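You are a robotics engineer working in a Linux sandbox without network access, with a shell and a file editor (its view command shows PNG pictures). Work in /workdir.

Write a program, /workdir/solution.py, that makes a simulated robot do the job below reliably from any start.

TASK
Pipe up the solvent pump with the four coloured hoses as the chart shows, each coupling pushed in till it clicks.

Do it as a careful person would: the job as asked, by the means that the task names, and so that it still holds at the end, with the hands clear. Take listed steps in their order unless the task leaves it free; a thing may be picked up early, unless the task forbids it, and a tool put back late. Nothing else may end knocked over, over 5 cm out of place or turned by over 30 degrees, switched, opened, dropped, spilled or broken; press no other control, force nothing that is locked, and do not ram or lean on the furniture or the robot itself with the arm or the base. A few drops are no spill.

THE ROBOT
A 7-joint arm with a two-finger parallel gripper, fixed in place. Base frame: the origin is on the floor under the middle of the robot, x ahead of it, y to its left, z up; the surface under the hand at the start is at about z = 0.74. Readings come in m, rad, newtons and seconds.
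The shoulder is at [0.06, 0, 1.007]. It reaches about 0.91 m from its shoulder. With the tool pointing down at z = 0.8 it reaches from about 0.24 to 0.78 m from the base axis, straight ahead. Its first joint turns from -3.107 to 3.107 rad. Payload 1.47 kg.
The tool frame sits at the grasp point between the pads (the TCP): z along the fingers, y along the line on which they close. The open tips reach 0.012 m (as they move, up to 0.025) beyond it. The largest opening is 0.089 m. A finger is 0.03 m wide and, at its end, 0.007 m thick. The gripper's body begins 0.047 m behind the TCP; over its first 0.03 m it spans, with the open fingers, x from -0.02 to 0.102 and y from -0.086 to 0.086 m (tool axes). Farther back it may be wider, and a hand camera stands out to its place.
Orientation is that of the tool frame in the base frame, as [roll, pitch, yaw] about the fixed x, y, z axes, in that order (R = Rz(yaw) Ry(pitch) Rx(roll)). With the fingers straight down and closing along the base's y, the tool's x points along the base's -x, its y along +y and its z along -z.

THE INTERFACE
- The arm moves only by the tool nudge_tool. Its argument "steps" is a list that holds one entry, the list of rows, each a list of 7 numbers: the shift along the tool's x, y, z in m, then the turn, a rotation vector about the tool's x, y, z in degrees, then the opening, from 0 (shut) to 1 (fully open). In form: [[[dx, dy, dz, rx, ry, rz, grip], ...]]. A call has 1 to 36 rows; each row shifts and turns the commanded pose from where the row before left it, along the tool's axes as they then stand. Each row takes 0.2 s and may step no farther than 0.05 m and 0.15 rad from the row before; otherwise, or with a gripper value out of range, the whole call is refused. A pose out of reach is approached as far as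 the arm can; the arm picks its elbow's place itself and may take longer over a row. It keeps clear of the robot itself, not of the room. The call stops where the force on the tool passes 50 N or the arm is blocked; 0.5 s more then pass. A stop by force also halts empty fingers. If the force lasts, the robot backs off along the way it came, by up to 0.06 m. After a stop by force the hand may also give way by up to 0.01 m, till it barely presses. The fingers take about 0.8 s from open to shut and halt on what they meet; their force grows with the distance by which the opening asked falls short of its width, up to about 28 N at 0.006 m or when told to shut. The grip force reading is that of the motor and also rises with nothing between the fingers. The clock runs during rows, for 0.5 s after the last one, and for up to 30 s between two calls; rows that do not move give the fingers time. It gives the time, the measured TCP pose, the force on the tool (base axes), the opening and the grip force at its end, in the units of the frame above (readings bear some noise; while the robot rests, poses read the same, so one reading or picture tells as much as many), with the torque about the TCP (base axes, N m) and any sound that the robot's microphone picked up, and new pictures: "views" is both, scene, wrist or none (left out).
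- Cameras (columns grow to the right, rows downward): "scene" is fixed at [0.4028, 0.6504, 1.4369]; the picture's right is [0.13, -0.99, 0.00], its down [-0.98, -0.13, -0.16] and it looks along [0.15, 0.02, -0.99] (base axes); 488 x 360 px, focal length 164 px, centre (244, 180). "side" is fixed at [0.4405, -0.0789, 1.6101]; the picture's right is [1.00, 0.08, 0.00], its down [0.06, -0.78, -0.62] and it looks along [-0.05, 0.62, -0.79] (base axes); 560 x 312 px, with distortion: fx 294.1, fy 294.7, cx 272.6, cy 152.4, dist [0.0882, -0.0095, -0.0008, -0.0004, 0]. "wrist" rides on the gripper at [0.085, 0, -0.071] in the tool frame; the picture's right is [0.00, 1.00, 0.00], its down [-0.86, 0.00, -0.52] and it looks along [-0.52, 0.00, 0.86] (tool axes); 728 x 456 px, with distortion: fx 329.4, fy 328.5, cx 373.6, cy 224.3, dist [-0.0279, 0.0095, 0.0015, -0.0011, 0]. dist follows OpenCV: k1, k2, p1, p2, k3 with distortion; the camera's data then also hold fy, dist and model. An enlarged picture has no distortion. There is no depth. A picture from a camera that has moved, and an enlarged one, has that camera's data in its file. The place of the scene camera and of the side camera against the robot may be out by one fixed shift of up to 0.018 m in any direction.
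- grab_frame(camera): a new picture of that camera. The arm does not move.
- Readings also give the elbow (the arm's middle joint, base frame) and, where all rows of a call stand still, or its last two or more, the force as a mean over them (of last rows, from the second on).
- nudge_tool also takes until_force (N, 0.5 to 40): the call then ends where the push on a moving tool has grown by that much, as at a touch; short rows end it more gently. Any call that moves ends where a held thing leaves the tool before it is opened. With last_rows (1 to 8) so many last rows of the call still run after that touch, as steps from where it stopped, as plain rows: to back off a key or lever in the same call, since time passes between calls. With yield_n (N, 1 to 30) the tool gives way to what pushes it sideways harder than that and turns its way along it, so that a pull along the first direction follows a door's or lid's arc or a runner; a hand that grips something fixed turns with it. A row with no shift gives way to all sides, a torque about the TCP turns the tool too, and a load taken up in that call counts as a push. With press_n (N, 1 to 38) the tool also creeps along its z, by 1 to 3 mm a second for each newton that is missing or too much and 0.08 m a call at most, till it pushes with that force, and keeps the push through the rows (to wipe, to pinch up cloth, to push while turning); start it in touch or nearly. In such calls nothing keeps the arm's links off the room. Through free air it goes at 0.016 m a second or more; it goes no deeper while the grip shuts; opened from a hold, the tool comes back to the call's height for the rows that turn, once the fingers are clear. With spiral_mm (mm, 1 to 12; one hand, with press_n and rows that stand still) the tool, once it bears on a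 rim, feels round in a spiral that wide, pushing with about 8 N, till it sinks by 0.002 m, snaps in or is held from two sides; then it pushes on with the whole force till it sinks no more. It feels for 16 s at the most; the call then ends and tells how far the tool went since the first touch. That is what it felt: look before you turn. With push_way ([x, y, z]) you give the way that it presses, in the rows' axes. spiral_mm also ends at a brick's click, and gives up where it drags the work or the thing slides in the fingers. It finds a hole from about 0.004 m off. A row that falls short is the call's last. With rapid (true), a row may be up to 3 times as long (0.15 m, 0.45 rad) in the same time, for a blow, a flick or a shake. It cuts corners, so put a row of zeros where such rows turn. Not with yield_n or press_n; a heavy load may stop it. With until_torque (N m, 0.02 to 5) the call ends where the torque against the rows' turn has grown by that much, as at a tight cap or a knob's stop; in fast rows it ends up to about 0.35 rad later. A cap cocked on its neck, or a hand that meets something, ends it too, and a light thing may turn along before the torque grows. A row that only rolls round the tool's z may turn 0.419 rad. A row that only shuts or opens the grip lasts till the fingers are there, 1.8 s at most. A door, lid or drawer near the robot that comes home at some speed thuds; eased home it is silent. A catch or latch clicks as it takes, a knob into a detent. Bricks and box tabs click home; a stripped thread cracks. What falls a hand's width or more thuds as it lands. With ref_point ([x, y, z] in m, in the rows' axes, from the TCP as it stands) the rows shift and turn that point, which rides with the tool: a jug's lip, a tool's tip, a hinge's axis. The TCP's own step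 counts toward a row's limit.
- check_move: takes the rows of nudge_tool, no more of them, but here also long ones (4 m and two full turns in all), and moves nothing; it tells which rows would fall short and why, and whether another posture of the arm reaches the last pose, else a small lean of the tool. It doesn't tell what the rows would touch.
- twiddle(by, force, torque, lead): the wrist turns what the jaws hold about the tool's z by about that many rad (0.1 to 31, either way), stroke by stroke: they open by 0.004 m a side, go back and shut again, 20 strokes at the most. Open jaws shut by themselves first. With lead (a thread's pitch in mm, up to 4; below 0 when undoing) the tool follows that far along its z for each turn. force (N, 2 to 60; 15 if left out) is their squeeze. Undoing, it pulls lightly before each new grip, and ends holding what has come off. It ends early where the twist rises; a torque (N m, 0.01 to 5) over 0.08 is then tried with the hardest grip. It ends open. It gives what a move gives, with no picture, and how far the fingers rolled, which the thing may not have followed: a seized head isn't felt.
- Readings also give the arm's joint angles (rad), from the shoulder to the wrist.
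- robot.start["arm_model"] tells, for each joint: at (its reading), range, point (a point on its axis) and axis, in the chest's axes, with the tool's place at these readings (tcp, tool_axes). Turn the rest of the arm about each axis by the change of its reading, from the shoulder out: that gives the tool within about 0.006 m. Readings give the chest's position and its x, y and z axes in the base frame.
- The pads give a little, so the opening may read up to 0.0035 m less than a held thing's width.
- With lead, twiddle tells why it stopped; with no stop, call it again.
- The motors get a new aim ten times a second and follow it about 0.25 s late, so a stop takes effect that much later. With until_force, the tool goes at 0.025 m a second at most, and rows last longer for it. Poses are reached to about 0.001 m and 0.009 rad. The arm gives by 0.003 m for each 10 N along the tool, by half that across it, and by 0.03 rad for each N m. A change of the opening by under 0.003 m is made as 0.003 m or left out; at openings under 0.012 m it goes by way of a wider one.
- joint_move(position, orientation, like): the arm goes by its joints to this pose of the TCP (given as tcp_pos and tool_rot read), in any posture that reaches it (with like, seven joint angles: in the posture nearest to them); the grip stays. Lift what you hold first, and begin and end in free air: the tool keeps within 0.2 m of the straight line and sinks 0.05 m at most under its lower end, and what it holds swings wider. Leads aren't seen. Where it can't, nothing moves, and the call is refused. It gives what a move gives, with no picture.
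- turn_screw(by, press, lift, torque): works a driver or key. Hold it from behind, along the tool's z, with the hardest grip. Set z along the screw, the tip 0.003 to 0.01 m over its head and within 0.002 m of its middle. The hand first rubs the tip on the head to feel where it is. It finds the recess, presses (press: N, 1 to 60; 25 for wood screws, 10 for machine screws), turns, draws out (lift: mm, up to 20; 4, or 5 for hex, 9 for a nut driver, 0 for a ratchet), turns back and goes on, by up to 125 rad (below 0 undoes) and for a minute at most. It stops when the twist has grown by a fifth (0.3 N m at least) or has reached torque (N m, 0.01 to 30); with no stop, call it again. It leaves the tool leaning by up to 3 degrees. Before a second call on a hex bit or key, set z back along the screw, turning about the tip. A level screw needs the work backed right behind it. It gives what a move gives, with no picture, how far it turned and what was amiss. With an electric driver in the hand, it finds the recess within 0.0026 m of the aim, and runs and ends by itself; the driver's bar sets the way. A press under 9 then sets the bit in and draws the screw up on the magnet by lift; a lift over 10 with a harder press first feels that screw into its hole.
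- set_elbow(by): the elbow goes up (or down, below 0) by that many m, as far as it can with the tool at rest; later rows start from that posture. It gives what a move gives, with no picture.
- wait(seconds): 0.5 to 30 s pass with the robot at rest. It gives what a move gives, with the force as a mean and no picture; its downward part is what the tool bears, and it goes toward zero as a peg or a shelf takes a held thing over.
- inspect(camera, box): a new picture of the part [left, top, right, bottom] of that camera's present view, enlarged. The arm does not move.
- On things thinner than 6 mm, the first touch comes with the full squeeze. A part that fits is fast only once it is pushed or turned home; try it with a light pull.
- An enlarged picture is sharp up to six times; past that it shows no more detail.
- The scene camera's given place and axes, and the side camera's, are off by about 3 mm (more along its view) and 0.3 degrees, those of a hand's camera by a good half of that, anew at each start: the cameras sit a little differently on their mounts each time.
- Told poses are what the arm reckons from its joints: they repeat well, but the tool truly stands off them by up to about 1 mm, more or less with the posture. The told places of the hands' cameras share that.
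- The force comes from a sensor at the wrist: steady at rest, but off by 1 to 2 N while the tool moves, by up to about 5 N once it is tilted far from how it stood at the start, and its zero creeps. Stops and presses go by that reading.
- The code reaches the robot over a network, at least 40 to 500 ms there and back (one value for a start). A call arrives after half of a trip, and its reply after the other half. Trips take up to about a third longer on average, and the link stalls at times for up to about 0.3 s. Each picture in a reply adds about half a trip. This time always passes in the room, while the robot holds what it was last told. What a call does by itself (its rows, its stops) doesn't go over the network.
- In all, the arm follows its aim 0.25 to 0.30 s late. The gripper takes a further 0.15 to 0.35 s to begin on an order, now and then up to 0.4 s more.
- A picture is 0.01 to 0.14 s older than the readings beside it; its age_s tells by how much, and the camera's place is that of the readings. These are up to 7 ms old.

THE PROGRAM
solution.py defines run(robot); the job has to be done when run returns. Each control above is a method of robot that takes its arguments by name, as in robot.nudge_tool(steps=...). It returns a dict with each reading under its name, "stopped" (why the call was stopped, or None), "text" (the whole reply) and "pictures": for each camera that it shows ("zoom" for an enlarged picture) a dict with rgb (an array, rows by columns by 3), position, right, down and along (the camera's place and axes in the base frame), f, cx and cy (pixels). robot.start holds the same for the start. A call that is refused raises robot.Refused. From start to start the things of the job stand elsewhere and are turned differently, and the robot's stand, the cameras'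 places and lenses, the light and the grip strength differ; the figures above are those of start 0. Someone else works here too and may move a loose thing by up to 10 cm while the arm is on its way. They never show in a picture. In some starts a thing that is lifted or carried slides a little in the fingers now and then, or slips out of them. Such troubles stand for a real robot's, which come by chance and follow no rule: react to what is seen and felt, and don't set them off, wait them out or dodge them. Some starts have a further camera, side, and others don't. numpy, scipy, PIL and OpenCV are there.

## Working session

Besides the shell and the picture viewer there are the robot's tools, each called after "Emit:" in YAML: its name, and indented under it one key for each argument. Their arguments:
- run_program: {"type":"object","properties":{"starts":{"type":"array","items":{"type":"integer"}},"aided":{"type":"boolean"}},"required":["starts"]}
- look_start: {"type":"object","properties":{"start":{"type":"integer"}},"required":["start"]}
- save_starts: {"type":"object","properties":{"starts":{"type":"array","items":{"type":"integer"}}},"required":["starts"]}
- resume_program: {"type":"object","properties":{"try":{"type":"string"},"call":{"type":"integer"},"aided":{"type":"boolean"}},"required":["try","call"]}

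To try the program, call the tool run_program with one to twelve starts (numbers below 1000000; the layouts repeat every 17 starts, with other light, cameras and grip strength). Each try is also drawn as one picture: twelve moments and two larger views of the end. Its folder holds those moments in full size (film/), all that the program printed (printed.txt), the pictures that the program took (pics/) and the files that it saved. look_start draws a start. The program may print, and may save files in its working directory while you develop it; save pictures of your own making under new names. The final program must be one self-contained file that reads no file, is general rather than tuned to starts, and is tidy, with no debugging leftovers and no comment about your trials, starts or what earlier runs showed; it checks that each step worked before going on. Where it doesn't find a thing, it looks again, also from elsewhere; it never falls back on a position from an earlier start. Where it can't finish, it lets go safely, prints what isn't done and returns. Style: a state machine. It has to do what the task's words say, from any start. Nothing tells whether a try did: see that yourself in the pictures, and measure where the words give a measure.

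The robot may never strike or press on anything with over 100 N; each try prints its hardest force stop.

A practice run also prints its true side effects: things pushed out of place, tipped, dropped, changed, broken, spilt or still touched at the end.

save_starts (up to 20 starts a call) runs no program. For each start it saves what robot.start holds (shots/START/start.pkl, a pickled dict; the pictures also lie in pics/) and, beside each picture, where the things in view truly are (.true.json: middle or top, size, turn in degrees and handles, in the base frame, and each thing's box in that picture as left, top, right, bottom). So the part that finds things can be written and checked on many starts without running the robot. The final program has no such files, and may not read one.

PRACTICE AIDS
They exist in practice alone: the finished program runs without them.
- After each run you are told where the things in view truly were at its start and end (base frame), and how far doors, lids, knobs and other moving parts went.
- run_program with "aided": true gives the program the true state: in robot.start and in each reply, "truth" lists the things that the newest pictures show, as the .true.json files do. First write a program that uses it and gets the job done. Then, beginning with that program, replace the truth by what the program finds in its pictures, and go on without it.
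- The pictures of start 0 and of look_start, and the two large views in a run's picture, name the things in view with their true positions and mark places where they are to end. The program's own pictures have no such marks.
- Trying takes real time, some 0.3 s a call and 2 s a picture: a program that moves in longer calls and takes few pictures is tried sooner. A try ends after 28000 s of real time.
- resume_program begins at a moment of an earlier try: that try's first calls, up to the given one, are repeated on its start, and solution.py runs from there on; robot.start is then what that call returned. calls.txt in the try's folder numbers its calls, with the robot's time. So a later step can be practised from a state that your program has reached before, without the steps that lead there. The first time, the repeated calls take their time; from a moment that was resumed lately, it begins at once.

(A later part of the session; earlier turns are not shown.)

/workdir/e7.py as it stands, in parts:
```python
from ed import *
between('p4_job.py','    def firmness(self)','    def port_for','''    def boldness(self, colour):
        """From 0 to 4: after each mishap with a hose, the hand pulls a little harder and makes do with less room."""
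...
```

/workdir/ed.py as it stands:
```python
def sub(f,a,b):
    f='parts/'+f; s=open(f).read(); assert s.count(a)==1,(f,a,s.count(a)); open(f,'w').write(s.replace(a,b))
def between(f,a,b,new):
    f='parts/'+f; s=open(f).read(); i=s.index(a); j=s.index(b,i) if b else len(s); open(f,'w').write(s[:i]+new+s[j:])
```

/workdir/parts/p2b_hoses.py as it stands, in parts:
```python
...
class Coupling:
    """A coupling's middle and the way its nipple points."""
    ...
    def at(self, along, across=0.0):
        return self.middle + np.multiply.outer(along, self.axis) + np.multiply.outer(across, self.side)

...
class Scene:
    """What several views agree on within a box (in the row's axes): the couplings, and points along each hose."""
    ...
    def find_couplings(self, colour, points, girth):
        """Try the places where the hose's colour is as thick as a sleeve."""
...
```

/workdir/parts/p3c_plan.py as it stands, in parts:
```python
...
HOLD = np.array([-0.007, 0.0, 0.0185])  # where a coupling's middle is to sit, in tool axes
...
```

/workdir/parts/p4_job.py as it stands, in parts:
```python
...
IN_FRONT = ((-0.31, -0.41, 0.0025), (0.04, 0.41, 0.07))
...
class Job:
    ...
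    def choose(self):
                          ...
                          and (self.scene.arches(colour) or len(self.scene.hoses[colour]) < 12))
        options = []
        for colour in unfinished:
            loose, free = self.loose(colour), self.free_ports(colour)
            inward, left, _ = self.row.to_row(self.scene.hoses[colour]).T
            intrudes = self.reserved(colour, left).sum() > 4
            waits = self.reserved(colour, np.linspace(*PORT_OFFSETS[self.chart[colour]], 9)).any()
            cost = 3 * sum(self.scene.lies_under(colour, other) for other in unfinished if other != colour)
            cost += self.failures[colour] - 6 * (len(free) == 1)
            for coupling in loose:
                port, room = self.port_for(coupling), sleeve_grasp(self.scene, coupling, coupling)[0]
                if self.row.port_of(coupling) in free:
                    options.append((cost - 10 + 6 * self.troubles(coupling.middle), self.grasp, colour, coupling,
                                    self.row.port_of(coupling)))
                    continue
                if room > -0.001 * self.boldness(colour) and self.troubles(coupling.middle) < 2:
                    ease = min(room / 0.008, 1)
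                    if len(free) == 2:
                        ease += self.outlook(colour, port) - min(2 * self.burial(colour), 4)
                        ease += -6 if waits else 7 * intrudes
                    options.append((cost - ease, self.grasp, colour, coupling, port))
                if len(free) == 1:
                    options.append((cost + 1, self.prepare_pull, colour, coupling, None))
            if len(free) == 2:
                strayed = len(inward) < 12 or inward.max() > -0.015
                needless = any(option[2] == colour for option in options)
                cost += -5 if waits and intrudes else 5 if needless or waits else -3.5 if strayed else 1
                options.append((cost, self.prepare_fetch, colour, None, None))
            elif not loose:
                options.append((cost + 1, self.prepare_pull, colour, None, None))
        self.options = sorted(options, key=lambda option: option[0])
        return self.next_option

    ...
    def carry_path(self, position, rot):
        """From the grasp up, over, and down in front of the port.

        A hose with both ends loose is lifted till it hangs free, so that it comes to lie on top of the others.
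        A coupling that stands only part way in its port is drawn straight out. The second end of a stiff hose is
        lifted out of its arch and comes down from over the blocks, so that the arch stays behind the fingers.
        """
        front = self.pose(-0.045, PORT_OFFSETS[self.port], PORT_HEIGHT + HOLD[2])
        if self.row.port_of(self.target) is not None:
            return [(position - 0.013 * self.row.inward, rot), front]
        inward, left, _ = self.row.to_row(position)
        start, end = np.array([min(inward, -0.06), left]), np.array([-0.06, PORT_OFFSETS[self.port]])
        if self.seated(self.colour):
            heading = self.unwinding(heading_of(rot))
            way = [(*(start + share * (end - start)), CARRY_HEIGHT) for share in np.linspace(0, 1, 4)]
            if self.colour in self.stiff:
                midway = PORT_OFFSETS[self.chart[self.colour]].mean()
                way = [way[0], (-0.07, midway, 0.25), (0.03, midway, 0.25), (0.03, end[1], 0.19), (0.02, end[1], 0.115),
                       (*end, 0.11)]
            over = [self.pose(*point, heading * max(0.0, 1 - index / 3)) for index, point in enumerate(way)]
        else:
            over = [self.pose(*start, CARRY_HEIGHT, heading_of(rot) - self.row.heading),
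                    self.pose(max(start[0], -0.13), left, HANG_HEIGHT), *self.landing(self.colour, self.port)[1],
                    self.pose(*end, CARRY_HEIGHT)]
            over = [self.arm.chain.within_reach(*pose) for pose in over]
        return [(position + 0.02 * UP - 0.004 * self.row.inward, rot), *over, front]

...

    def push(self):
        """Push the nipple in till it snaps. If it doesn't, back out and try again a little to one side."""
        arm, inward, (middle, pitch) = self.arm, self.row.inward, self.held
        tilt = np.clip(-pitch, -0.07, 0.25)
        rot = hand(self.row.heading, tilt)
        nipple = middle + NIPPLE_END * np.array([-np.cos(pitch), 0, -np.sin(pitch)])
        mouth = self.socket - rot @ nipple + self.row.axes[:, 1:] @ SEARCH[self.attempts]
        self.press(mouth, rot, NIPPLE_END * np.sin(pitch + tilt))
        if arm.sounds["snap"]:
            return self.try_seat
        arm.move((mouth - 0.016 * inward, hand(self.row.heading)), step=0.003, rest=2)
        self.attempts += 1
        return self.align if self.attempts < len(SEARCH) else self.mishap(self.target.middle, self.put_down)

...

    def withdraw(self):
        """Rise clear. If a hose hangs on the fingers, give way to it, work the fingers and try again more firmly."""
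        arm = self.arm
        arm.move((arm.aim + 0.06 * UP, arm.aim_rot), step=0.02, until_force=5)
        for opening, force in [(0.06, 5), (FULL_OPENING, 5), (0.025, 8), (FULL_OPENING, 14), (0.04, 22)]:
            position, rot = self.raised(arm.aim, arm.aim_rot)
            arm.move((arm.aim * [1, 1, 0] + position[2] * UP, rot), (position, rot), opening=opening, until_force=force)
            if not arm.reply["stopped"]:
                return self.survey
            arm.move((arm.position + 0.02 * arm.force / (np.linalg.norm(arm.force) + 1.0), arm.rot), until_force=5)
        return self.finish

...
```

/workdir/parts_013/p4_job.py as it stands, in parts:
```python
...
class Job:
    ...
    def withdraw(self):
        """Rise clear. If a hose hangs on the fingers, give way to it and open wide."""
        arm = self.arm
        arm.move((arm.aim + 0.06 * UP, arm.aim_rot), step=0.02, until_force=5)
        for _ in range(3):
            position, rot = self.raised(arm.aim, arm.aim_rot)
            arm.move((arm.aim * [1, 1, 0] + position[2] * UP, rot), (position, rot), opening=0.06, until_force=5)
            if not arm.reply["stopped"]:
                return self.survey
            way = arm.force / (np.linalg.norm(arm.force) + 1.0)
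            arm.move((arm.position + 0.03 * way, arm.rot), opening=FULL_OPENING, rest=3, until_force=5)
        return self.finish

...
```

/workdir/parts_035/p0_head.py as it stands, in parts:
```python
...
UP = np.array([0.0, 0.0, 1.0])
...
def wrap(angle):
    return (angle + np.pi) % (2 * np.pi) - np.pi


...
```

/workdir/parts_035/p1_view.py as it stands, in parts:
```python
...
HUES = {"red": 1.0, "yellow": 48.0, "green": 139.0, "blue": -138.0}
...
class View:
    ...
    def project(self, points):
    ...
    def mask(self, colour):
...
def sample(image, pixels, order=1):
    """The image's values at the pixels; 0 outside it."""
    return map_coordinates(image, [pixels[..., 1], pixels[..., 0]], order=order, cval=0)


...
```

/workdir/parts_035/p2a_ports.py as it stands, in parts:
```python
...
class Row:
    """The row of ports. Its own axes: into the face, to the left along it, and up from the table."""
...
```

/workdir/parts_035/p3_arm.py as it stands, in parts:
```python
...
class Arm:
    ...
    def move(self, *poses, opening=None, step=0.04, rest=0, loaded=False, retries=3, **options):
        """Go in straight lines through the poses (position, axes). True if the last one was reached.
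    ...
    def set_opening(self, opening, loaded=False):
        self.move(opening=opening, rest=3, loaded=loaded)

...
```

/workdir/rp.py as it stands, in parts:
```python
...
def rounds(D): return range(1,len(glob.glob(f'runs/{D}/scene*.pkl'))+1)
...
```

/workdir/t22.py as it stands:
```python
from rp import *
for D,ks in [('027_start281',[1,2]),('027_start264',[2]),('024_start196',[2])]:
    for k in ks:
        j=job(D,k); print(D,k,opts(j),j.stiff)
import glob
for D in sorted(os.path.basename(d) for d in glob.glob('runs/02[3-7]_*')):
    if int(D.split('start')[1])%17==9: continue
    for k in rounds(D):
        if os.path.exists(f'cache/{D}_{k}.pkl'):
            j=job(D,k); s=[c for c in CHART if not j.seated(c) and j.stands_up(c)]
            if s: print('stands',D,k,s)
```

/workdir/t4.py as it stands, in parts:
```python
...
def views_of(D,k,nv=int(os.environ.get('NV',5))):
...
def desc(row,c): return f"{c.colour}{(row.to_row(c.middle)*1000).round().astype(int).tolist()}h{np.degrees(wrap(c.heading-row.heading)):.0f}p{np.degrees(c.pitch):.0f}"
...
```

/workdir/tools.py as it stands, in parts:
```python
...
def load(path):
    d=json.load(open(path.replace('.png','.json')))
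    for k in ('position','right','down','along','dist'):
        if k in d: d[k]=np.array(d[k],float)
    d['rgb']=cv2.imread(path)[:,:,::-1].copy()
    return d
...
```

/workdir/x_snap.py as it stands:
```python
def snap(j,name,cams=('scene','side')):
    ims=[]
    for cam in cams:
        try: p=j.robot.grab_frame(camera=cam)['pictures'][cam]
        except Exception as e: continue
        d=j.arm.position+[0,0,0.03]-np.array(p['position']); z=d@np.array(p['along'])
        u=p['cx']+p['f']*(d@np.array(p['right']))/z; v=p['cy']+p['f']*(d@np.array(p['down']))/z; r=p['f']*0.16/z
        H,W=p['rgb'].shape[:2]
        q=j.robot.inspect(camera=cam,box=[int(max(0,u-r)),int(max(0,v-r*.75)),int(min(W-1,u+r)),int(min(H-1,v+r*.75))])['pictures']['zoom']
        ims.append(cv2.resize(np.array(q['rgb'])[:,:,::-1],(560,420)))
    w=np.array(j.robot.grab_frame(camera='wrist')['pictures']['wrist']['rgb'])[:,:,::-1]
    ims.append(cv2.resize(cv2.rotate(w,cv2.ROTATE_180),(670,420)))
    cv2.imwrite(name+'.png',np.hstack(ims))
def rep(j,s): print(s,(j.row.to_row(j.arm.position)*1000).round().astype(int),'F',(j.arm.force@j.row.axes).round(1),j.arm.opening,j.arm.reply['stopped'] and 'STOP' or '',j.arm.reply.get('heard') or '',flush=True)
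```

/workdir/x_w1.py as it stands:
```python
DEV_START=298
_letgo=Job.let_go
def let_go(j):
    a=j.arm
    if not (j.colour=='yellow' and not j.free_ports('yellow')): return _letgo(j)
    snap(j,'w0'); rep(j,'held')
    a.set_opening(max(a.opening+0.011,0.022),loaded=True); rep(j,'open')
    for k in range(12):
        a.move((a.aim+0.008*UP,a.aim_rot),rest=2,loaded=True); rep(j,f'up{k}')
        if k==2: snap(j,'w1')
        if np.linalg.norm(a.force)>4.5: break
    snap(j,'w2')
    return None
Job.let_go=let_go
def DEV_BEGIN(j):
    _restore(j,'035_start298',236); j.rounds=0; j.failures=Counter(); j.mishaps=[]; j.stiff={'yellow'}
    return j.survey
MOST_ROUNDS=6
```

View /workdir/v/a.png

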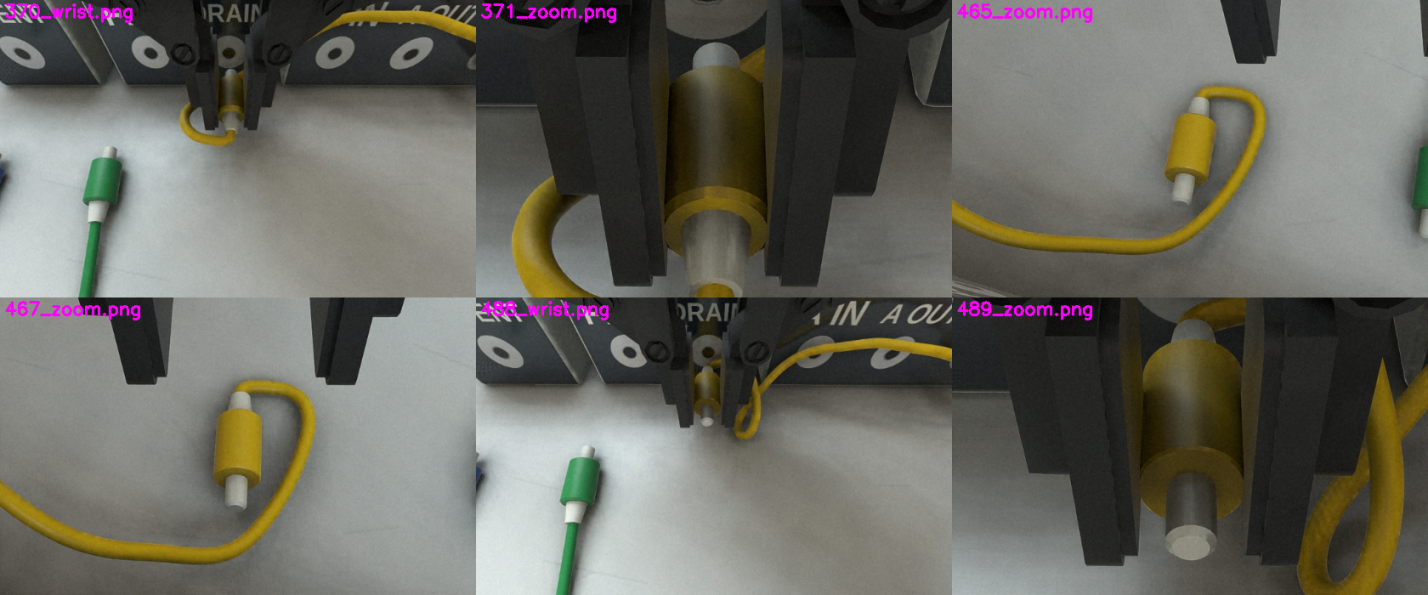

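```bash
cd /workdir && nproc; free -g | head -2; cp parts/p2b_hoses.py x_old2b.py; cat > x_e.py <<'E'
from ed import *
between('p2b_hoses.py',"# weight, and places along","class Coupling:",'''# weight, and places along and across a coupling where its colour is to be seen (or, below 0, is not)
COUPLING_PATTERN = [(0.6, list(product([-0.009, -0.003, 0.003, 0.009], [-0.005, 0.0, 0.005]))),
                    (-0.3, [(-0.018, 0.0), (0.019, 0.0)]),
                    (-0.8, list(product([-0.008, 0.0, 0.008], [-0.011, 0.011])))]
# ways in which a hose may leave a coupling: along its axis, across it and up
BENDS = np.array([(1.0, 0.0, 0.0)] + [(np.cos(bend), np.sin(bend) * np.cos(roll), np.sin(bend) * np.sin(roll))
                                      for bend, roll in product((0.7, 1.4), np.linspace(-0.6, np.pi + 0.6, 8))])


''')
between('p2b_hoses.py',"    def likeness(self, views):","class Scene:",'''    def coloured(self, views, points):
        """The share of each row of points that the views show in its colour."""
        hits = seen = 0.0
        for view in views:
            pixels = view.project(points.reshape(-1, 3))
            shown = sample(view.open, pixels, 0).reshape(points.shape[:-1])
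            hits += np.sum(shown * sample(view.mask(self.colour), pixels, 0).reshape(shown.shape), axis=-1)
            seen += np.sum(shown, axis=-1)
        return (hits + 0.3) / (seen + 1.0)

    def likeness(self, views):
        """1 where the views show sleeve and white ends in their places, with a hose at the rear and nothing else."""
        score = sum(weight * self.coloured(views, self.at(*np.array(places).T)) for weight, places in COUPLING_PATTERN)
        for weight, end in [(0.4, -1), (-0.3, 1)]:
            ways = BENDS @ np.array([end * self.axis, self.side, UP])
            stubs = self.at(end * 0.025) + ways[:, None] * np.array([0.001, 0.004, 0.007, 0.01])[:, None]
            score += weight * self.coloured(views, stubs).max() ** 2
        return score


''')
E
python3 x_e.py; cat > t23.py <<'E'
# old and new coupling finder on saved surveys; pickles results
from rp import *
import multiprocessing as mp
G={}; exec(open('parts/p0_head.py').read()+open('parts/p1_view.py').read()+open('parts/p2a_ports.py').read()+open('x_old2b.py').read(),G)
def one(a):
    D,k=a
    try: row,V=views_of('runs/'+D,k)
    except Exception as e: return None
    out={}; pts={}
    orig=Scene.find_couplings
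    def spy(self,colour,points,girth): pts[colour]=(points,girth); return []
    Scene.find_couplings=spy; tr=Scene.trace; Scene.trace=lambda *a:None
    sc=Scene(row,V,*IN_FRONT); Scene.find_couplings=orig; Scene.trace=tr
    for c in (['yellow'] if int(D.split('start')[1])%17==9 else HUES):
        log=[]; ref=Coupling.refined
        def spy2(self,views,*x,**kw):
            r,s=ref(self,views,*x,**kw); log.append((r.values,r.likeness(views)+0.5*np.sort(s)[-2:].mean())); return r,s
        Coupling.refined=spy2; new=orig(sc,c,*pts[c]); Coupling.refined=ref
        out[c]=([x.values for x in G['Scene'].find_couplings(sc,c,*pts[c])],[x.values for x in new],log)
    return D,k,row.values,out
if __name__=='__main__':
    A=[(D,k) for D in ['038_start298','035_start298','024_start111','024_start128','024_start145','024_start162','024_start179','027_start247','027_start264','027_start281'] for k in rounds(D) if k>2 or D[:3]=='038']
    A=[a for i,a in enumerate(A) if a[0][:3]=='038' or i%2==0]+[(D,k) for D in ['027_start107','027_start108','027_start109','027_start110','027_start115','027_start116','027_start134','027_start135','023_start53','023_start54','023_start61'] for k in rounds(D) if k%4==1]
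    print(len(A))
    with mp.Pool(os.cpu_count()) as p: R=[r for r in p.map(one,A,1) if r]
    pickle.dump(R,open('cache/t23.pkl','wb'))
E
export OMP_NUM_THREADS=1 OPENBLAS_NUM_THREADS=1; time timeout 560 python3 t23.py
```

```text
2
               total        used        free      shared  buff/cache   available
Mem:               3           0           3           0           0           3
161
real	7m43.506s
user	14m55.575s
sys	0m15.106s
```

```bash
cd /workdir && cat > t24.py <<'E'
from rp import *
R=pickle.load(open('cache/t23.pkl','rb')); n=0; same=0; Q=[]
for D,k,rv,out in R:
    row=Row(*rv)
    for c,(old,new,log) in out.items():
        n+=1; O=[Coupling(c,v) for v in old]; N=[Coupling(c,v) for v in new]
        m=lambda a,b: np.linalg.norm(a.middle-b.middle)<0.006 and abs(wrap(a.heading-b.heading))<0.4
        lost=[a for a in O if not any(m(a,b) for b in N)]; won=[b for b in N if not any(m(a,b) for a in O)]
        q=lambda a: max([l for v,l in log if m(a,Coupling(c,v))],default=0)
        Q+=[q(b) for b in N]
        if lost or won: print(D[:3]+D[9:],k,'-',[desc(row,a)[len(c):]+f' {q(a):.2f}' for a in lost],'+',[desc(row,b)[len(c):]+f' {q(b):.2f}' for b in won],c if c!='yellow' else '')
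        elif len(N)<2:
            rest=[(l,Coupling(c,v)) for v,l in log if all(np.linalg.norm(v[:3]-b.middle)>0.014 for b in N)]
            if rest: l,b=max(rest,key=lambda x:x[0]); print('      ',D[:3]+D[9:],k,'missing; best',desc(row,b),f'{l:.2f}')
        else: same+=1
print(n,same,np.percentile(Q,[1,5,25,50]).round(2))
E
python3 t24.py
```

```text
038298 3 - ['[-69, 63, 10]h-164p-12 0.86'] + ['[-69, 63, 10]h16p13 1.35'] 
038298 4 - [] + ['[-89, 50, 11]h24p-21 1.14'] 
038298 5 - [] + ['[-80, 49, 12]h17p-22 1.16'] 
038298 6 - [] + ['[-75, 51, 12]h10p-21 1.25'] 
038298 7 - [] + ['[-60, 50, 12]h-1p-23 1.22'] 
035298 8 - [] + ['[-106, -26, 8]h4p-0 1.22'] 
035298 30 - [] + ['[-19, 41, 8]h28p-1 1.16'] 
024111 21 - [] + ['[-33, -60, 19]h-117p-52 1.01'] 
       024128 20 missing; best yellow[-76, -56, 21]h-113p-9 0.74
024162 3 - [] + ['[-131, -89, 9]h7p1 1.22'] 
024162 5 - [] + ['[-131, -88, 9]h8p0 1.20'] 
       024162 7 missing; best yellow[-128, -89, 16]h142p-21 0.81
       024162 11 missing; best yellow[-34, 118, 17]h58p-12 0.81
024179 10 - [] + ['[-18, 33, 10]h96p-14 0.97'] 
024179 16 - [] + ['[-39, 35, 11]h57p-19 1.03'] 
       024179 18 missing; best yellow[-32, 34, 14]h72p-9 0.84
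       024179 20 missing; best yellow[-32, 29, 12]h-117p19 0.82
       024179 30 missing; best yellow[-48, 37, 23]h119p37 0.91
024179 32 - [] + ['[-74, 28, 34]h82p26 1.12'] 
024179 34 - [] + ['[-54, 40, 10]h71p-8 1.03'] 
024179 36 - [] + ['[-55, 40, 10]h71p-9 1.07'] 
       027247 7 missing; best yellow[-75, -24, 15]h-12p-33 0.95
027247 13 - [] + ['[-89, -65, 10]h-87p-0 1.14'] 
027247 19 - [] + ['[-88, -65, 10]h-90p1 1.16'] 
027264 3 - [] + ['[-126, -88, 9]h3p-0 1.16'] 
027264 5 - [] + ['[-126, -88, 9]h2p1 1.14'] 
       027264 7 missing; best yellow[-128, -86, 17]h-12p-41 0.86
       027264 9 missing; best yellow[-68, -15, 18]h20p-43 0.90
027264 13 - [] + ['[-20, 71, 9]h11p-5 1.17'] 
       027264 17 missing; best yellow[-60, 70, 11]h-19p-6 0.64
027281 5 - [] + ['[-129, -92, 9]h3p1 1.18'] 
       027281 7 missing; best yellow[-84, -150, 14]h125p13 0.77
       027281 9 missing; best yellow[-73, -140, 14]h-128p0 0.73
027281 25 - [] + ['[-15, -94, 32]h0p-2 1.16'] 
269 212 [1.03 1.1  1.21 1.28]
```

```bash
cd /workdir && cat > x_e.py <<'E'
from ed import *
sub('p4_job.py',"""        if arm.sounds["snap"]:
            return self.try_seat
        arm.move((mouth - 0.016""","""        if arm.sounds["snap"]:
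            return self.try_seat
        if middle[0] > HOLD[0] + 0.003 and (arm.position - mouth) @ inward > 0.007:
            self.regrip()
        arm.move((mouth - 0.016""")
sub('p4_job.py',"""    def push(self):
""","""    def regrip(self):
        \"\"\"If the sleeve has slid back, the fingers meet the face first. Shift the grip while the port holds it.\"\"\"
        arm, (middle, pitch) = self.arm, self.held
        arm.move((arm.position, arm.rot), step=0.003, rest=2, loaded=True)
        arm.set_opening(arm.opening + 0.006)
        arm.move((arm.aim - (middle[0] - HOLD[0]) * self.row.inward, arm.aim_rot), step=0.003, rest=2)
        arm.set_opening(0.0)
        self.held = (np.r_[HOLD[0], middle[1:]], pitch)

    def push(self):
""")
E
python3 x_e.py; sed -i 's/MOST_ROUNDS=6/MOST_ROUNDS=3/' x_w1.py; ./build.sh x_snap.py x_w1.py
```

```text
1719 lines
```

Emit:
resume_program:
  try: "035_start298"
  call: 236

```text
start 298: the program ran to its end; ended at 774 s after 124 calls; force stops 0; side effects: none; picture: runs/039_start298/film.png
truly, at the start (base frame, m): green hose middle [0.372, 0.08, 0.745]; green coupling middle [0.418, 0.174, 0.748], turned -55.0 degrees; green coupling middle [0.476, 0.088, 0.747], turned -56.0 degrees; red hose middle [0.319, 0.074, 0.743]; red coupling middle [0.414, 0.117, 0.747], turned -97.0 degrees; red coupling middle [0.404, 0.014, 0.747], turned -95.0 degrees; blue hose middle [0.356, -0.072, 0.743]; blue coupling middle [0.454, -0.035, 0.747], turned -99.0 degrees; blue coupling middle [0.438, -0.137, 0.747], turned -98.0 degrees; yellow hose middle [0.568, -0.178, 0.805]; yellow coupling middle [0.597, -0.144, 0.75], turned -95.0 degrees; yellow coupling middle [0.578, -0.256, 0.748], turned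 -94.0 degrees
truly, at the end (base frame, m): green hose middle [0.323, 0.195, 0.743]; green coupling middle [0.409, 0.263, 0.747], turned -82.0 degrees; green coupling middle [0.417, 0.146, 0.747], turned -84.0 degrees; red hose middle [0.398, -0.196, 0.756]; red coupling middle [0.488, -0.155, 0.77], turned -90.0 degrees; red coupling middle [0.488, -0.235, 0.77], turned -90.0 degrees; blue hose middle [0.321, 0.263, 0.745]; blue coupling middle [0.413, 0.216, 0.747], turned -83.0 degrees; yellow hose middle [0.478, 0.011, 0.782]; yellow coupling middle [0.488, 0.076, 0.77], turned -90.0 degrees; yellow coupling middle [0.488, -0.103, 0.77], turned -91.0 degrees
held [-20  86  48] F [-4.7  3.6  2.1] 0.0149  
open [-20  86  48] F [-0.3  0.3 -0.2] 0.0251  
up0 [-19  86  55] F [ 0.1  1.  -0.2] 0.0257  
up1 [-18  86  63] F [-0.1  1.1 -0.2] 0.0257  
up2 [-18  86  71] F [ 0.   1.1 -0.3] 0.0257  
up3 [-19  85  79] F [-0.3  1.  -0.3] 0.0257  
up4 [-19  86  87] F [-0.3  1.  -0.3] 0.0257  
up5 [-18  86  96] F [-0.2  1.1 -0.2] 0.0257  
up6 [-18  87 103] F [-0.2  1.1 -0.2] 0.0257  
up7 [-19  87 112] F [-0.1  1.1 -0.2] 0.0257  
up8 [-19  87 120] F [-0.1  1.2 -0.2] 0.0257  
up9 [-18  86 127] F [-0.2  1.2 -0.3] 0.0257  
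up10 [-18  86 136] F [-0.2  1.1 -0.4] 0.0257  
up11 [-18  87 144] F [-0.2  1.2 -0.2] 0.0257
```

```bash
cd /workdir; grep -av "choose\|follow" runs/039_start298/log.txt | sed 's/ green.*//' | cut -c1-200; python3 -c "
import cv2,numpy as np
cv2.imwrite('v/a.png',np.vstack([cv2.imread('runs/039_start298/w%d.png'%k) for k in (0,2)]))"
```

```text
[10 t554 r23] survey: #1 yellow[-118, -54, 7]h-9p6 yellow[-128, 40, 11]h-0p15
[10 t554 r23] next_option: grasp yellow yellow[-118, -54, 7]h-9p6 5
[20 t580 r39] grasp:  sh [1.   0.97] open 0.0149 z 26.4 held (array([-7.6,  0. , 19. ]), -0.0) -> carry
[33 t621 r107] align:  sh [0.91, 0.59, 0.41, 0.5, 0.32] held [-7.4 -0.1 18.8] -> push
[42 t635 r124] push: snap 0.1/5(-1,-4) 1.2/3(-1,-1) 1.9/5(-0,-0) 4.3/6(-0,-0) 4.8/8(-0,1) 5.3/10(-1,-0) 6.0/13(-0,1) 10.5/10(0,3) off [0.5 1. ] -> try_seat
[45 t640 r130] try_seat: -0.1/-4 0.1/8 0.0/0 ok
[58 t667 r169] survey: #2 yellow[-82, -30, 7]h9p2
[58 t667 r169] next_option: grasp yellow yellow[-82, -30, 7]h9p2 2
[73 t704 r195] grasp:  sh [0.72 1.  ] open 0.0149 z 25.5 held (array([-7.1,  0. , 18. ]), 0.0) -> carry
[84 t737 r248] align:  sh [0.82, 0.55, 0.82, 0.55, 0.82] held [-7.2  0.2 18. ] -> push
[91 t748 r267] push: snap -0.0/4(-1,-2) 1.6/5(-3,-0) 3.2/5(-1,0) 3.9/8(-1,-0) 5.0/12(-1,-0) 8.7/11(-1,1) off [0.6 1.6] -> try_seat
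[94 t753 r275] try_seat: -1.0/-3 0.1/10 0.0/0 ok
```

View /workdir/v/a.png

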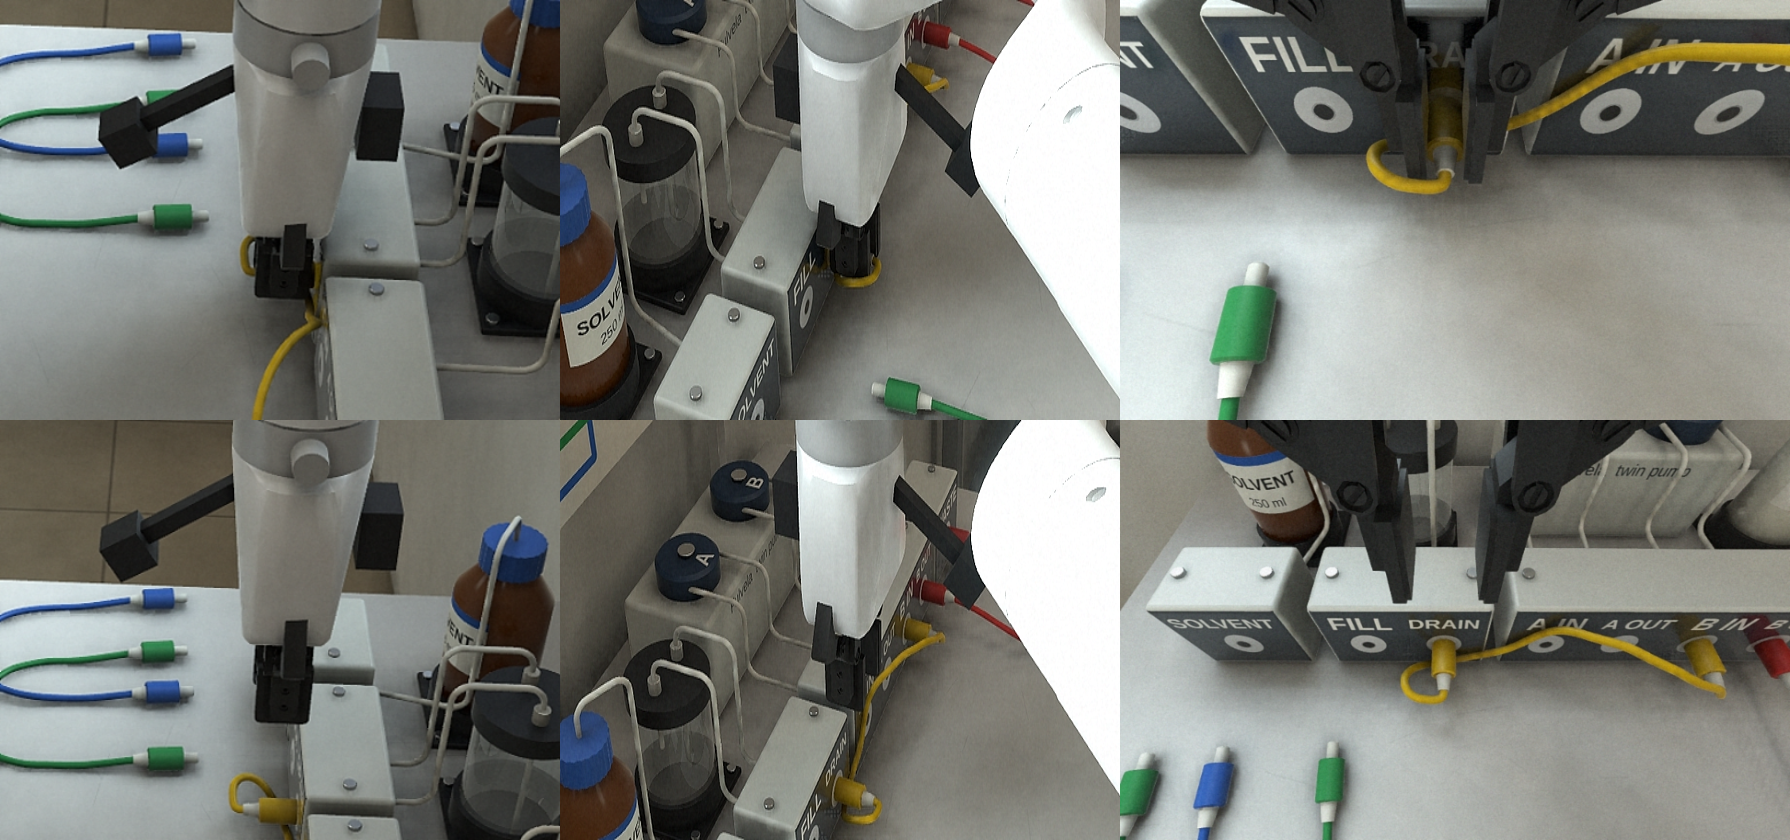

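```bash
cd /workdir && cat > x_e.py <<'E'
from ed import *
between('p4_job.py',"    def regrip(self):","    def push(self):",'''    def regrip(self):
        """The fingers may have met the face, or a hose before it. Grip farther back while the port holds the nipple."""
        arm, (middle, pitch) = self.arm, self.held
        back = middle[0] - np.clip(middle[0] - 0.003, -0.011, HOLD[0])
        arm.move((arm.position, arm.rot), step=0.003, rest=2, loaded=True)
        arm.set_opening(arm.opening + 0.006)
        arm.move((arm.aim - back * self.row.inward, arm.aim_rot), step=0.003, rest=2)
        arm.set_opening(0.0)
        self.held = (middle - [back, 0, 0], pitch)

''')
sub('p4_job.py',"""        if middle[0] > HOLD[0] + 0.003 and (arm.position - mouth) @ inward > 0.007:
""","""        if (arm.position - mouth) @ inward > 0.007:
""")
sub('p4_job.py',"""            cost += self.failures[colour] - 6 * (len(free) == 1)
""","""            cost += self.failures[colour] + (-6 if len(free) == 1 else 6 * waits)
""")
sub('p4_job.py',"""                        ease += -6 if waits else 7 * intrudes
""","""                        ease += 7 * (intrudes and not waits)
""")
sub('p4_job.py',"""cost += -5 if waits and intrudes else 5 if needless or waits else -3.5 if strayed else 1""","""cost += -11 if waits and intrudes else 5 if needless else -3.5 if strayed else 1""")
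sub('p4_job.py',"""        A coupling that stands only part way in its port is drawn straight out. The second end of a stiff hose is
        lifted out of its arch and comes down from over the blocks, so that the arch stays behind the fingers.
""","""        A coupling that stands only part way in its port is drawn straight out. The second end of a stiff hose is
        lifted out of its arch and comes down from over the blocks, so that the arch doesn't wind round the fingers.
""")
sub('p4_job.py',"""        arm.move((arm.aim + 0.06 * UP, arm.aim_rot), step=0.02, until_force=5)
        for opening""","""        for _ in range(3):
            arm.move((arm.aim + 0.06 * UP, arm.aim_rot), step=0.02, until_force=5)
            if not arm.reply["stopped"]:
                break
            arm.move((arm.position + 0.015 * self.tug() * [1, 1, 0], arm.rot), step=0.005, until_force=3)
        for opening""")
sub('p4_job.py',"""            arm.move((arm.position + 0.02 * arm.force / (np.linalg.norm(arm.force) + 1.0), arm.rot), until_force=5)
""","""            arm.move((arm.position + 0.02 * self.tug(), arm.rot), until_force=5)
""")
sub('p4_job.py',"""    def withdraw(self):
""","""    def tug(self):
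        \"\"\"The way in which the hand is pulled; its length nears 1 as the pull grows.\"\"\"
        return self.arm.force / (np.linalg.norm(self.arm.force) + 1.0)

    def withdraw(self):
""")
E
python3 x_e.py; echo "MOST_ROUNDS=22" > x_lim.py; ./build.sh x_lim.py; python3 t22.py 2>&1 | head -4
```

```text
1697 lines
027_start281 1 r6gr:-6.1 r7gr:-5.1 gfe:-5.0 bfe:-5.0 yfe:-3.5 g1gr:5.0 b0gr:5.1 b3gr:5.6 rfe:8.0 {'yellow'}
027_start281 2 r6gr:-6.1 r7gr:-5.2 gfe:-5.0 bfe:-5.0 yfe:-3.5 g1gr:5.1 b0gr:5.2 b3gr:5.7 rfe:8.0 {'yellow'}
027_start264 2 r6gr:-6.1 gfe:-5.0 bfe:-5.0 r7gr:-5.0 yfe:-3.5 b0gr:5.1 g1gr:5.2 b3gr:5.6 rfe:8.0 {'yellow'}
024_start196 2 r6gr:-6.1 gfe:-5.0 bfe:-5.0 r7gr:-5.0 yfe:-3.5 g1gr:5.0 b0gr:5.1 b3gr:5.6 rfe:8.0 {'yellow'}
```

Emit:
run_program:
  starts: [315,332,349,366,299,304,305,308]

```text
start 315: the program ran to its end; ended at 2160 s after 1017 calls; force stops 0; side effects: none; picture: runs/040_start315/film.png
truly, at the start (base frame, m): green hose middle [0.372, 0.08, 0.745]; green coupling middle [0.418, 0.174, 0.748], turned -55.0 degrees; green coupling middle [0.476, 0.088, 0.747], turned -56.0 degrees; red hose middle [0.319, 0.074, 0.743]; red coupling middle [0.414, 0.117, 0.747], turned -97.0 degrees; red coupling middle [0.404, 0.014, 0.747], turned -95.0 degrees; blue hose middle [0.356, -0.072, 0.743]; blue coupling middle [0.454, -0.035, 0.747], turned -99.0 degrees; blue coupling middle [0.438, -0.137, 0.747], turned -98.0 degrees; yellow hose middle [0.568, -0.178, 0.805]; yellow coupling middle [0.597, -0.144, 0.75], turned -95.0 degrees; yellow coupling middle [0.578, -0.256, 0.748], turned -94.0 degrees; spares carton middle [0.725, -0.41, 0.975], turned -93.0 degrees; stock jar middle [0.725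, -0.41, 1.242], turned -99.0 degrees; spares carton middle [0.725, -0.482, 0.975], turned -90.0 degrees; stock jar middle [0.725, -0.482, 1.242], turned -90.0 degrees
truly, at the end (base frame, m): green hose middle [0.396, 0.042, 0.75]; green coupling middle [0.488, 0.128, 0.77], turned -90.0 degrees; green coupling middle [0.466, -0.05, 0.747], turned -96.0 degrees; red hose middle [0.398, -0.195, 0.756]; red coupling middle [0.488, -0.155, 0.77], turned -90.0 degrees; red coupling middle [0.488, -0.235, 0.77], turned -90.0 degrees; blue hose middle [0.411, 0.109, 0.756]; blue coupling middle [0.488, 0.214, 0.77], turned -87.0 degrees; blue coupling middle [0.487, 0.006, 0.77], turned -93.0 degrees; yellow hose middle [0.481, 0.009, 0.775]; yellow coupling middle [0.487, 0.075, 0.77], turned -88.0 degrees; yellow coupling middle [0.488, -0.104, 0.769], turned -88.0 degrees
Not connected: A OUT

start 332: the program ran to its end; ended at 2199 s after 853 calls; force stops 0; side effects: none; picture: runs/040_start332/film.png
truly, at the start (base frame, m): green hose middle [0.372, 0.08, 0.745]; green coupling middle [0.418, 0.174, 0.748], turned -55.0 degrees; green coupling middle [0.476, 0.088, 0.747], turned -56.0 degrees; red hose middle [0.319, 0.074, 0.743]; red coupling middle [0.414, 0.117, 0.747], turned -97.0 degrees; red coupling middle [0.404, 0.014, 0.747], turned -95.0 degrees; blue hose middle [0.356, -0.072, 0.743]; blue coupling middle [0.454, -0.035, 0.747], turned -99.0 degrees; blue coupling middle [0.438, -0.137, 0.747], turned -98.0 degrees; yellow hose middle [0.568, -0.178, 0.805]; yellow coupling middle [0.597, -0.144, 0.75], turned -95.0 degrees; yellow coupling middle [0.578, -0.256, 0.748], turned -94.0 degrees; stock jar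 middle [0.725, -0.41, 1.242], turned -99.0 degrees; spares carton middle [0.725, -0.41, 0.975], turned -93.0 degrees; stock jar middle [0.725, -0.482, 1.242], turned -90.0 degrees; spares carton middle [0.725, -0.482, 0.975], turned -90.0 degrees
truly, at the end (base frame, m): green hose middle [0.344, -0.036, 0.749]; green coupling middle [0.346, 0.064, 0.747], turned -40.0 degrees; green coupling middle [0.481, -0.048, 0.769], turned -86.0 degrees; red hose middle [0.398, -0.196, 0.756]; red coupling middle [0.488, -0.155, 0.77], turned -90.0 degrees; red coupling middle [0.488, -0.235, 0.77], turned -90.0 degrees; blue hose middle [0.408, 0.107, 0.748]; blue coupling middle [0.488, 0.215, 0.77], turned -90.0 degrees; blue coupling middle [0.477, -0.003, 0.749], turned -102.0 degrees; yellow hose middle [0.481, 0.012, 0.774]; yellow coupling middle [0.488, 0.075, 0.77], turned -88.0 degrees; yellow coupling middle [0.488, -0.104, 0.77], turned -89.0 degrees
Not connected: FILL, A IN, A OUT

start 349: the program ran to its end; ended at 1911 s after 919 calls; force stops 0; side effects: none; picture: runs/040_start349/film.png
truly, at the start (base frame, m): green hose middle [0.372, 0.08, 0.745]; green coupling middle [0.418, 0.174, 0.748], turned -55.0 degrees; green coupling middle [0.476, 0.088, 0.747], turned -56.0 degrees; red hose middle [0.319, 0.074, 0.743]; red coupling middle [0.414, 0.117, 0.747], turned -97.0 degrees; red coupling middle [0.404, 0.014, 0.747], turned -95.0 degrees; blue hose middle [0.356, -0.072, 0.743]; blue coupling middle [0.454, -0.035, 0.747], turned -99.0 degrees; blue coupling middle [0.438, -0.137, 0.747], turned -98.0 degrees; yellow hose middle [0.568, -0.178, 0.805]; yellow coupling middle [0.597, -0.144, 0.75], turned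 -95.0 degrees; yellow coupling middle [0.578, -0.256, 0.748], turned -94.0 degrees
truly, at the end (base frame, m): green hose middle [0.405, 0.036, 0.759]; green coupling middle [0.488, 0.128, 0.77], turned -90.0 degrees; green coupling middle [0.487, -0.047, 0.77], turned -90.0 degrees; red hose middle [0.398, -0.195, 0.756]; red coupling middle [0.488, -0.155, 0.77], turned -90.0 degrees; red coupling middle [0.488, -0.235, 0.77], turned -90.0 degrees; blue hose middle [0.411, 0.109, 0.756]; blue coupling middle [0.488, 0.214, 0.77], turned -87.0 degrees; blue coupling middle [0.488, 0.006, 0.77], turned -93.0 degrees; yellow hose middle [0.481, -0.017, 0.792]; yellow coupling middle [0.488, 0.075, 0.77], turned -85.0 degrees; yellow coupling middle [0.488, -0.103, 0.771], turned -90.0 degrees
All four hoses are connected.

start 366: the program ran to its end; ended at 2208 s after 967 calls; force stops 0; side effects: none; picture: runs/040_start366/film.png
truly, at the start (base frame, m): green hose middle [0.372, 0.08, 0.745]; green coupling middle [0.418, 0.174, 0.748], turned -55.0 degrees; green coupling middle [0.476, 0.088, 0.747], turned -56.0 degrees; red hose middle [0.319, 0.074, 0.743]; red coupling middle [0.414, 0.117, 0.747], turned -97.0 degrees; red coupling middle [0.404, 0.014, 0.747], turned -95.0 degrees; blue hose middle [0.356, -0.072, 0.743]; blue coupling middle [0.454, -0.035, 0.747], turned -99.0 degrees; blue coupling middle [0.438, -0.137, 0.747], turned -98.0 degrees; yellow hose middle [0.568, -0.178, 0.805]; yellow coupling middle [0.597, -0.144, 0.75], turned -95.0 degrees; spares carton middle [0.725, -0.41, 0.975], turned -93.0 degrees; spares carton middle [0.725, -0.482, 0.975], turned -90.0 degrees; stock jar middle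 [0.725, -0.41, 1.242], turned -99.0 degrees; stock jar middle [0.725, -0.482, 1.242], turned -90.0 degrees; spares carton middle [0.725, -0.554, 0.975], turned -87.0 degrees
truly, at the end (base frame, m): green hose middle [0.406, 0.042, 0.755]; green coupling middle [0.488, 0.128, 0.77], turned -90.0 degrees; green coupling middle [0.488, -0.047, 0.769], turned -91.0 degrees; red hose middle [0.398, -0.195, 0.756]; red coupling middle [0.488, -0.155, 0.77], turned -90.0 degrees; red coupling middle [0.488, -0.235, 0.77], turned -90.0 degrees; blue hose middle [0.411, 0.111, 0.759]; blue coupling middle [0.488, 0.215, 0.77], turned -90.0 degrees; blue coupling middle [0.487, 0.006, 0.769], turned -92.0 degrees; yellow hose middle [0.482, 0.011, 0.773]; yellow coupling middle [0.488, 0.075, 0.77], turned -87.0 degrees; yellow coupling middle [0.487, -0.103, 0.77], turned -89.0 degrees
Not connected: A IN

start 299: the program ran to its end; ended at 1153 s after 555 calls; force stops 0; side effects: none; picture: runs/040_start299/film.png
truly, at the start (base frame, m): green hose middle [0.587, 0.277, 0.743]; green coupling middle [0.657, 0.35, 0.747], turned -88.0 degrees; red hose middle [0.425, 0.082, 0.745]; red coupling middle [0.466, 0.169, 0.747], turned -57.0 degrees; red coupling middle [0.52, 0.113, 0.748], turned -43.0 degrees; blue hose middle [0.454, 0.091, 0.743]; blue coupling middle [0.546, 0.138, 0.747], turned -95.0 degrees; blue coupling middle [0.542, 0.026, 0.747], turned -98.0 degrees; yellow hose middle [0.47, -0.035, 0.743]; yellow coupling middle [0.577, -0.028, 0.747], turned -113.0 degrees; yellow coupling middle [0.527, -0.12, 0.747], turned -114.0 degrees
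truly, at the end (base frame, m): green hose middle [0.509, 0.089, 0.759]; green coupling middle [0.588, 0.178, 0.77], turned -90.0 degrees; green coupling middle [0.588, 0.003, 0.77], turned -90.0 degrees; red hose middle [0.498, -0.145, 0.756]; red coupling middle [0.588, -0.105, 0.77], turned -90.0 degrees; red coupling middle [0.588, -0.185, 0.77], turned -90.0 degrees; blue hose middle [0.512, 0.161, 0.758]; blue coupling middle [0.588, 0.265, 0.77], turned -89.0 degrees; blue coupling middle [0.588, 0.055, 0.77], turned -91.0 degrees; yellow hose middle [0.506, 0.037, 0.761]; yellow coupling middle [0.588, 0.126, 0.77], turned -90.0 degrees; yellow coupling middle [0.588, -0.053, 0.77], turned -90.0 degrees
All four hoses are connected.

start 304: the program ran to its end; ended at 1158 s after 514 calls; force stops 0; side effects: none; picture: runs/040_start304/film.png
truly, at the start (base frame, m): green hose middle [0.626, 0.367, 0.743]; green coupling middle [0.717, 0.418, 0.747], turned -90.0 degrees; red hose middle [0.517, 0.302, 0.743]; red coupling middle [0.602, 0.363, 0.748], turned -85.0 degrees; red coupling middle [0.613, 0.258, 0.747], turned -85.0 degrees; blue hose middle [0.511, 0.065, 0.743]; blue coupling middle [0.58, 0.14, 0.747], turned -71.0 degrees; blue coupling middle [0.614, 0.049, 0.747], turned -71.0 degrees; yellow hose middle [0.522, -0.045, 0.743]; yellow coupling middle [0.625, -0.016, 0.747], turned -104.0 degrees; yellow coupling middle [0.595, -0.118, 0.747], turned -103.0 degrees
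truly, at the end (base frame, m): green hose middle [0.556, 0.189, 0.755]; green coupling middle [0.638, 0.278, 0.77], turned -90.0 degrees; green coupling middle [0.638, 0.103, 0.77], turned -90.0 degrees; red hose middle [0.548, -0.046, 0.757]; red coupling middle [0.638, -0.005, 0.77], turned -90.0 degrees; red coupling middle [0.638, -0.085, 0.77], turned -90.0 degrees; blue hose middle [0.562, 0.26, 0.761]; blue coupling middle [0.638, 0.365, 0.77], turned -90.0 degrees; blue coupling middle [0.638, 0.155, 0.77], turned -90.0 degrees; yellow hose middle [0.556, 0.138, 0.757]; yellow coupling middle [0.638, 0.226, 0.77], turned -89.0 degrees; yellow coupling middle [0.638, 0.047, 0.77], turned -91.0 degrees
All four hoses are connected.

start 305: the program ran to its end; ended at 1270 s after 581 calls; force stops 0; side effects: none; picture: runs/040_start305/film.png
truly, at the start (base frame, m): green hose middle [0.525, 0.318, 0.743]; green coupling middle [0.603, 0.389, 0.747], turned -78.0 degrees; green coupling middle [0.625, 0.287, 0.747], turned -78.0 degrees; red hose middle [0.504, 0.152, 0.745]; red coupling middle [0.587, 0.224, 0.747], turned -75.0 degrees; red coupling middle [0.598, 0.123, 0.748], turned -75.0 degrees; blue hose middle [0.477, 0.052, 0.746]; blue coupling middle [0.575, 0.061, 0.747], turned -117.0 degrees; blue coupling middle [0.545, -0.028, 0.747], turned -112.0 degrees; yellow hose middle [0.483, -0.101, 0.743]; yellow coupling middle [0.585, -0.077, 0.747], turned -107.0 degrees; yellow coupling middle [0.555, -0.177, 0.747], turned -107.0 degrees; spares carton middle [0.875, -0.31, 0.975], turned -93.0 degrees; spares carton middle [0.875, -0.382, 0.975], turned -90.0 degrees
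truly, at the end (base frame, m): green hose middle [0.556, 0.142, 0.757]; green coupling middle [0.638, 0.228, 0.77], turned -90.0 degrees; green coupling middle [0.638, 0.053, 0.77], turned -90.0 degrees; red hose middle [0.547, -0.094, 0.766]; red coupling middle [0.638, -0.135, 0.77], turned 90.0 degrees; red coupling middle [0.638, -0.055, 0.77], turned 90.0 degrees; blue hose middle [0.563, 0.21, 0.755]; blue coupling middle [0.638, 0.315, 0.77], turned -89.0 degrees; blue coupling middle [0.638, 0.105, 0.77], turned -91.0 degrees; yellow hose middle [0.557, 0.083, 0.755]; yellow coupling middle [0.638, 0.175, 0.77], turned -88.0 degrees; yellow coupling middle [0.638, -0.003, 0.77], turned -91.0 degrees
All four hoses are connected.

start 308: the program ran to its end; ended at 1357 s after 577 calls; force stops 0; side effects: none; picture: runs/040_start308/film.png
truly, at the start (base frame, m): green hose middle [0.48, 0.303, 0.743]; green coupling middle [0.585, 0.299, 0.747], turned -122.0 degrees; green coupling middle [0.53, 0.211, 0.747], turned -122.0 degrees; red hose middle [0.422, 0.121, 0.743]; red coupling middle [0.527, 0.126, 0.747], turned -119.0 degrees; red coupling middle [0.472, 0.023, 0.747], turned -125.0 degrees; blue hose middle [0.423, 0.02, 0.745]; blue coupling middle [0.506, 0.085, 0.748], turned -81.0 degrees; blue coupling middle [0.521, -0.02, 0.747], turned -82.0 degrees; yellow hose middle [0.405, -0.175, 0.743]; yellow coupling middle [0.46, -0.085, 0.747], turned -61.0 degrees; yellow coupling middle [0.51, -0.177, 0.747], turned -61.0 degrees
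truly, at the end (base frame, m): green hose middle [0.455, 0.043, 0.76]; green coupling middle [0.538, 0.128, 0.77], turned -90.0 degrees; green coupling middle [0.538, -0.047, 0.77], turned -90.0 degrees; red hose middle [0.448, -0.195, 0.756]; red coupling middle [0.538, -0.155, 0.77], turned -90.0 degrees; red coupling middle [0.538, -0.235, 0.77], turned -90.0 degrees; blue hose middle [0.462, 0.111, 0.757]; blue coupling middle [0.538, 0.215, 0.77], turned -89.0 degrees; blue coupling middle [0.538, 0.005, 0.77], turned -91.0 degrees; yellow hose middle [0.456, -0.013, 0.758]; yellow coupling middle [0.538, 0.076, 0.77], turned -90.0 degrees; yellow coupling middle [0.538, -0.103, 0.77], turned -90.0 degrees
All four hoses are connected.
```

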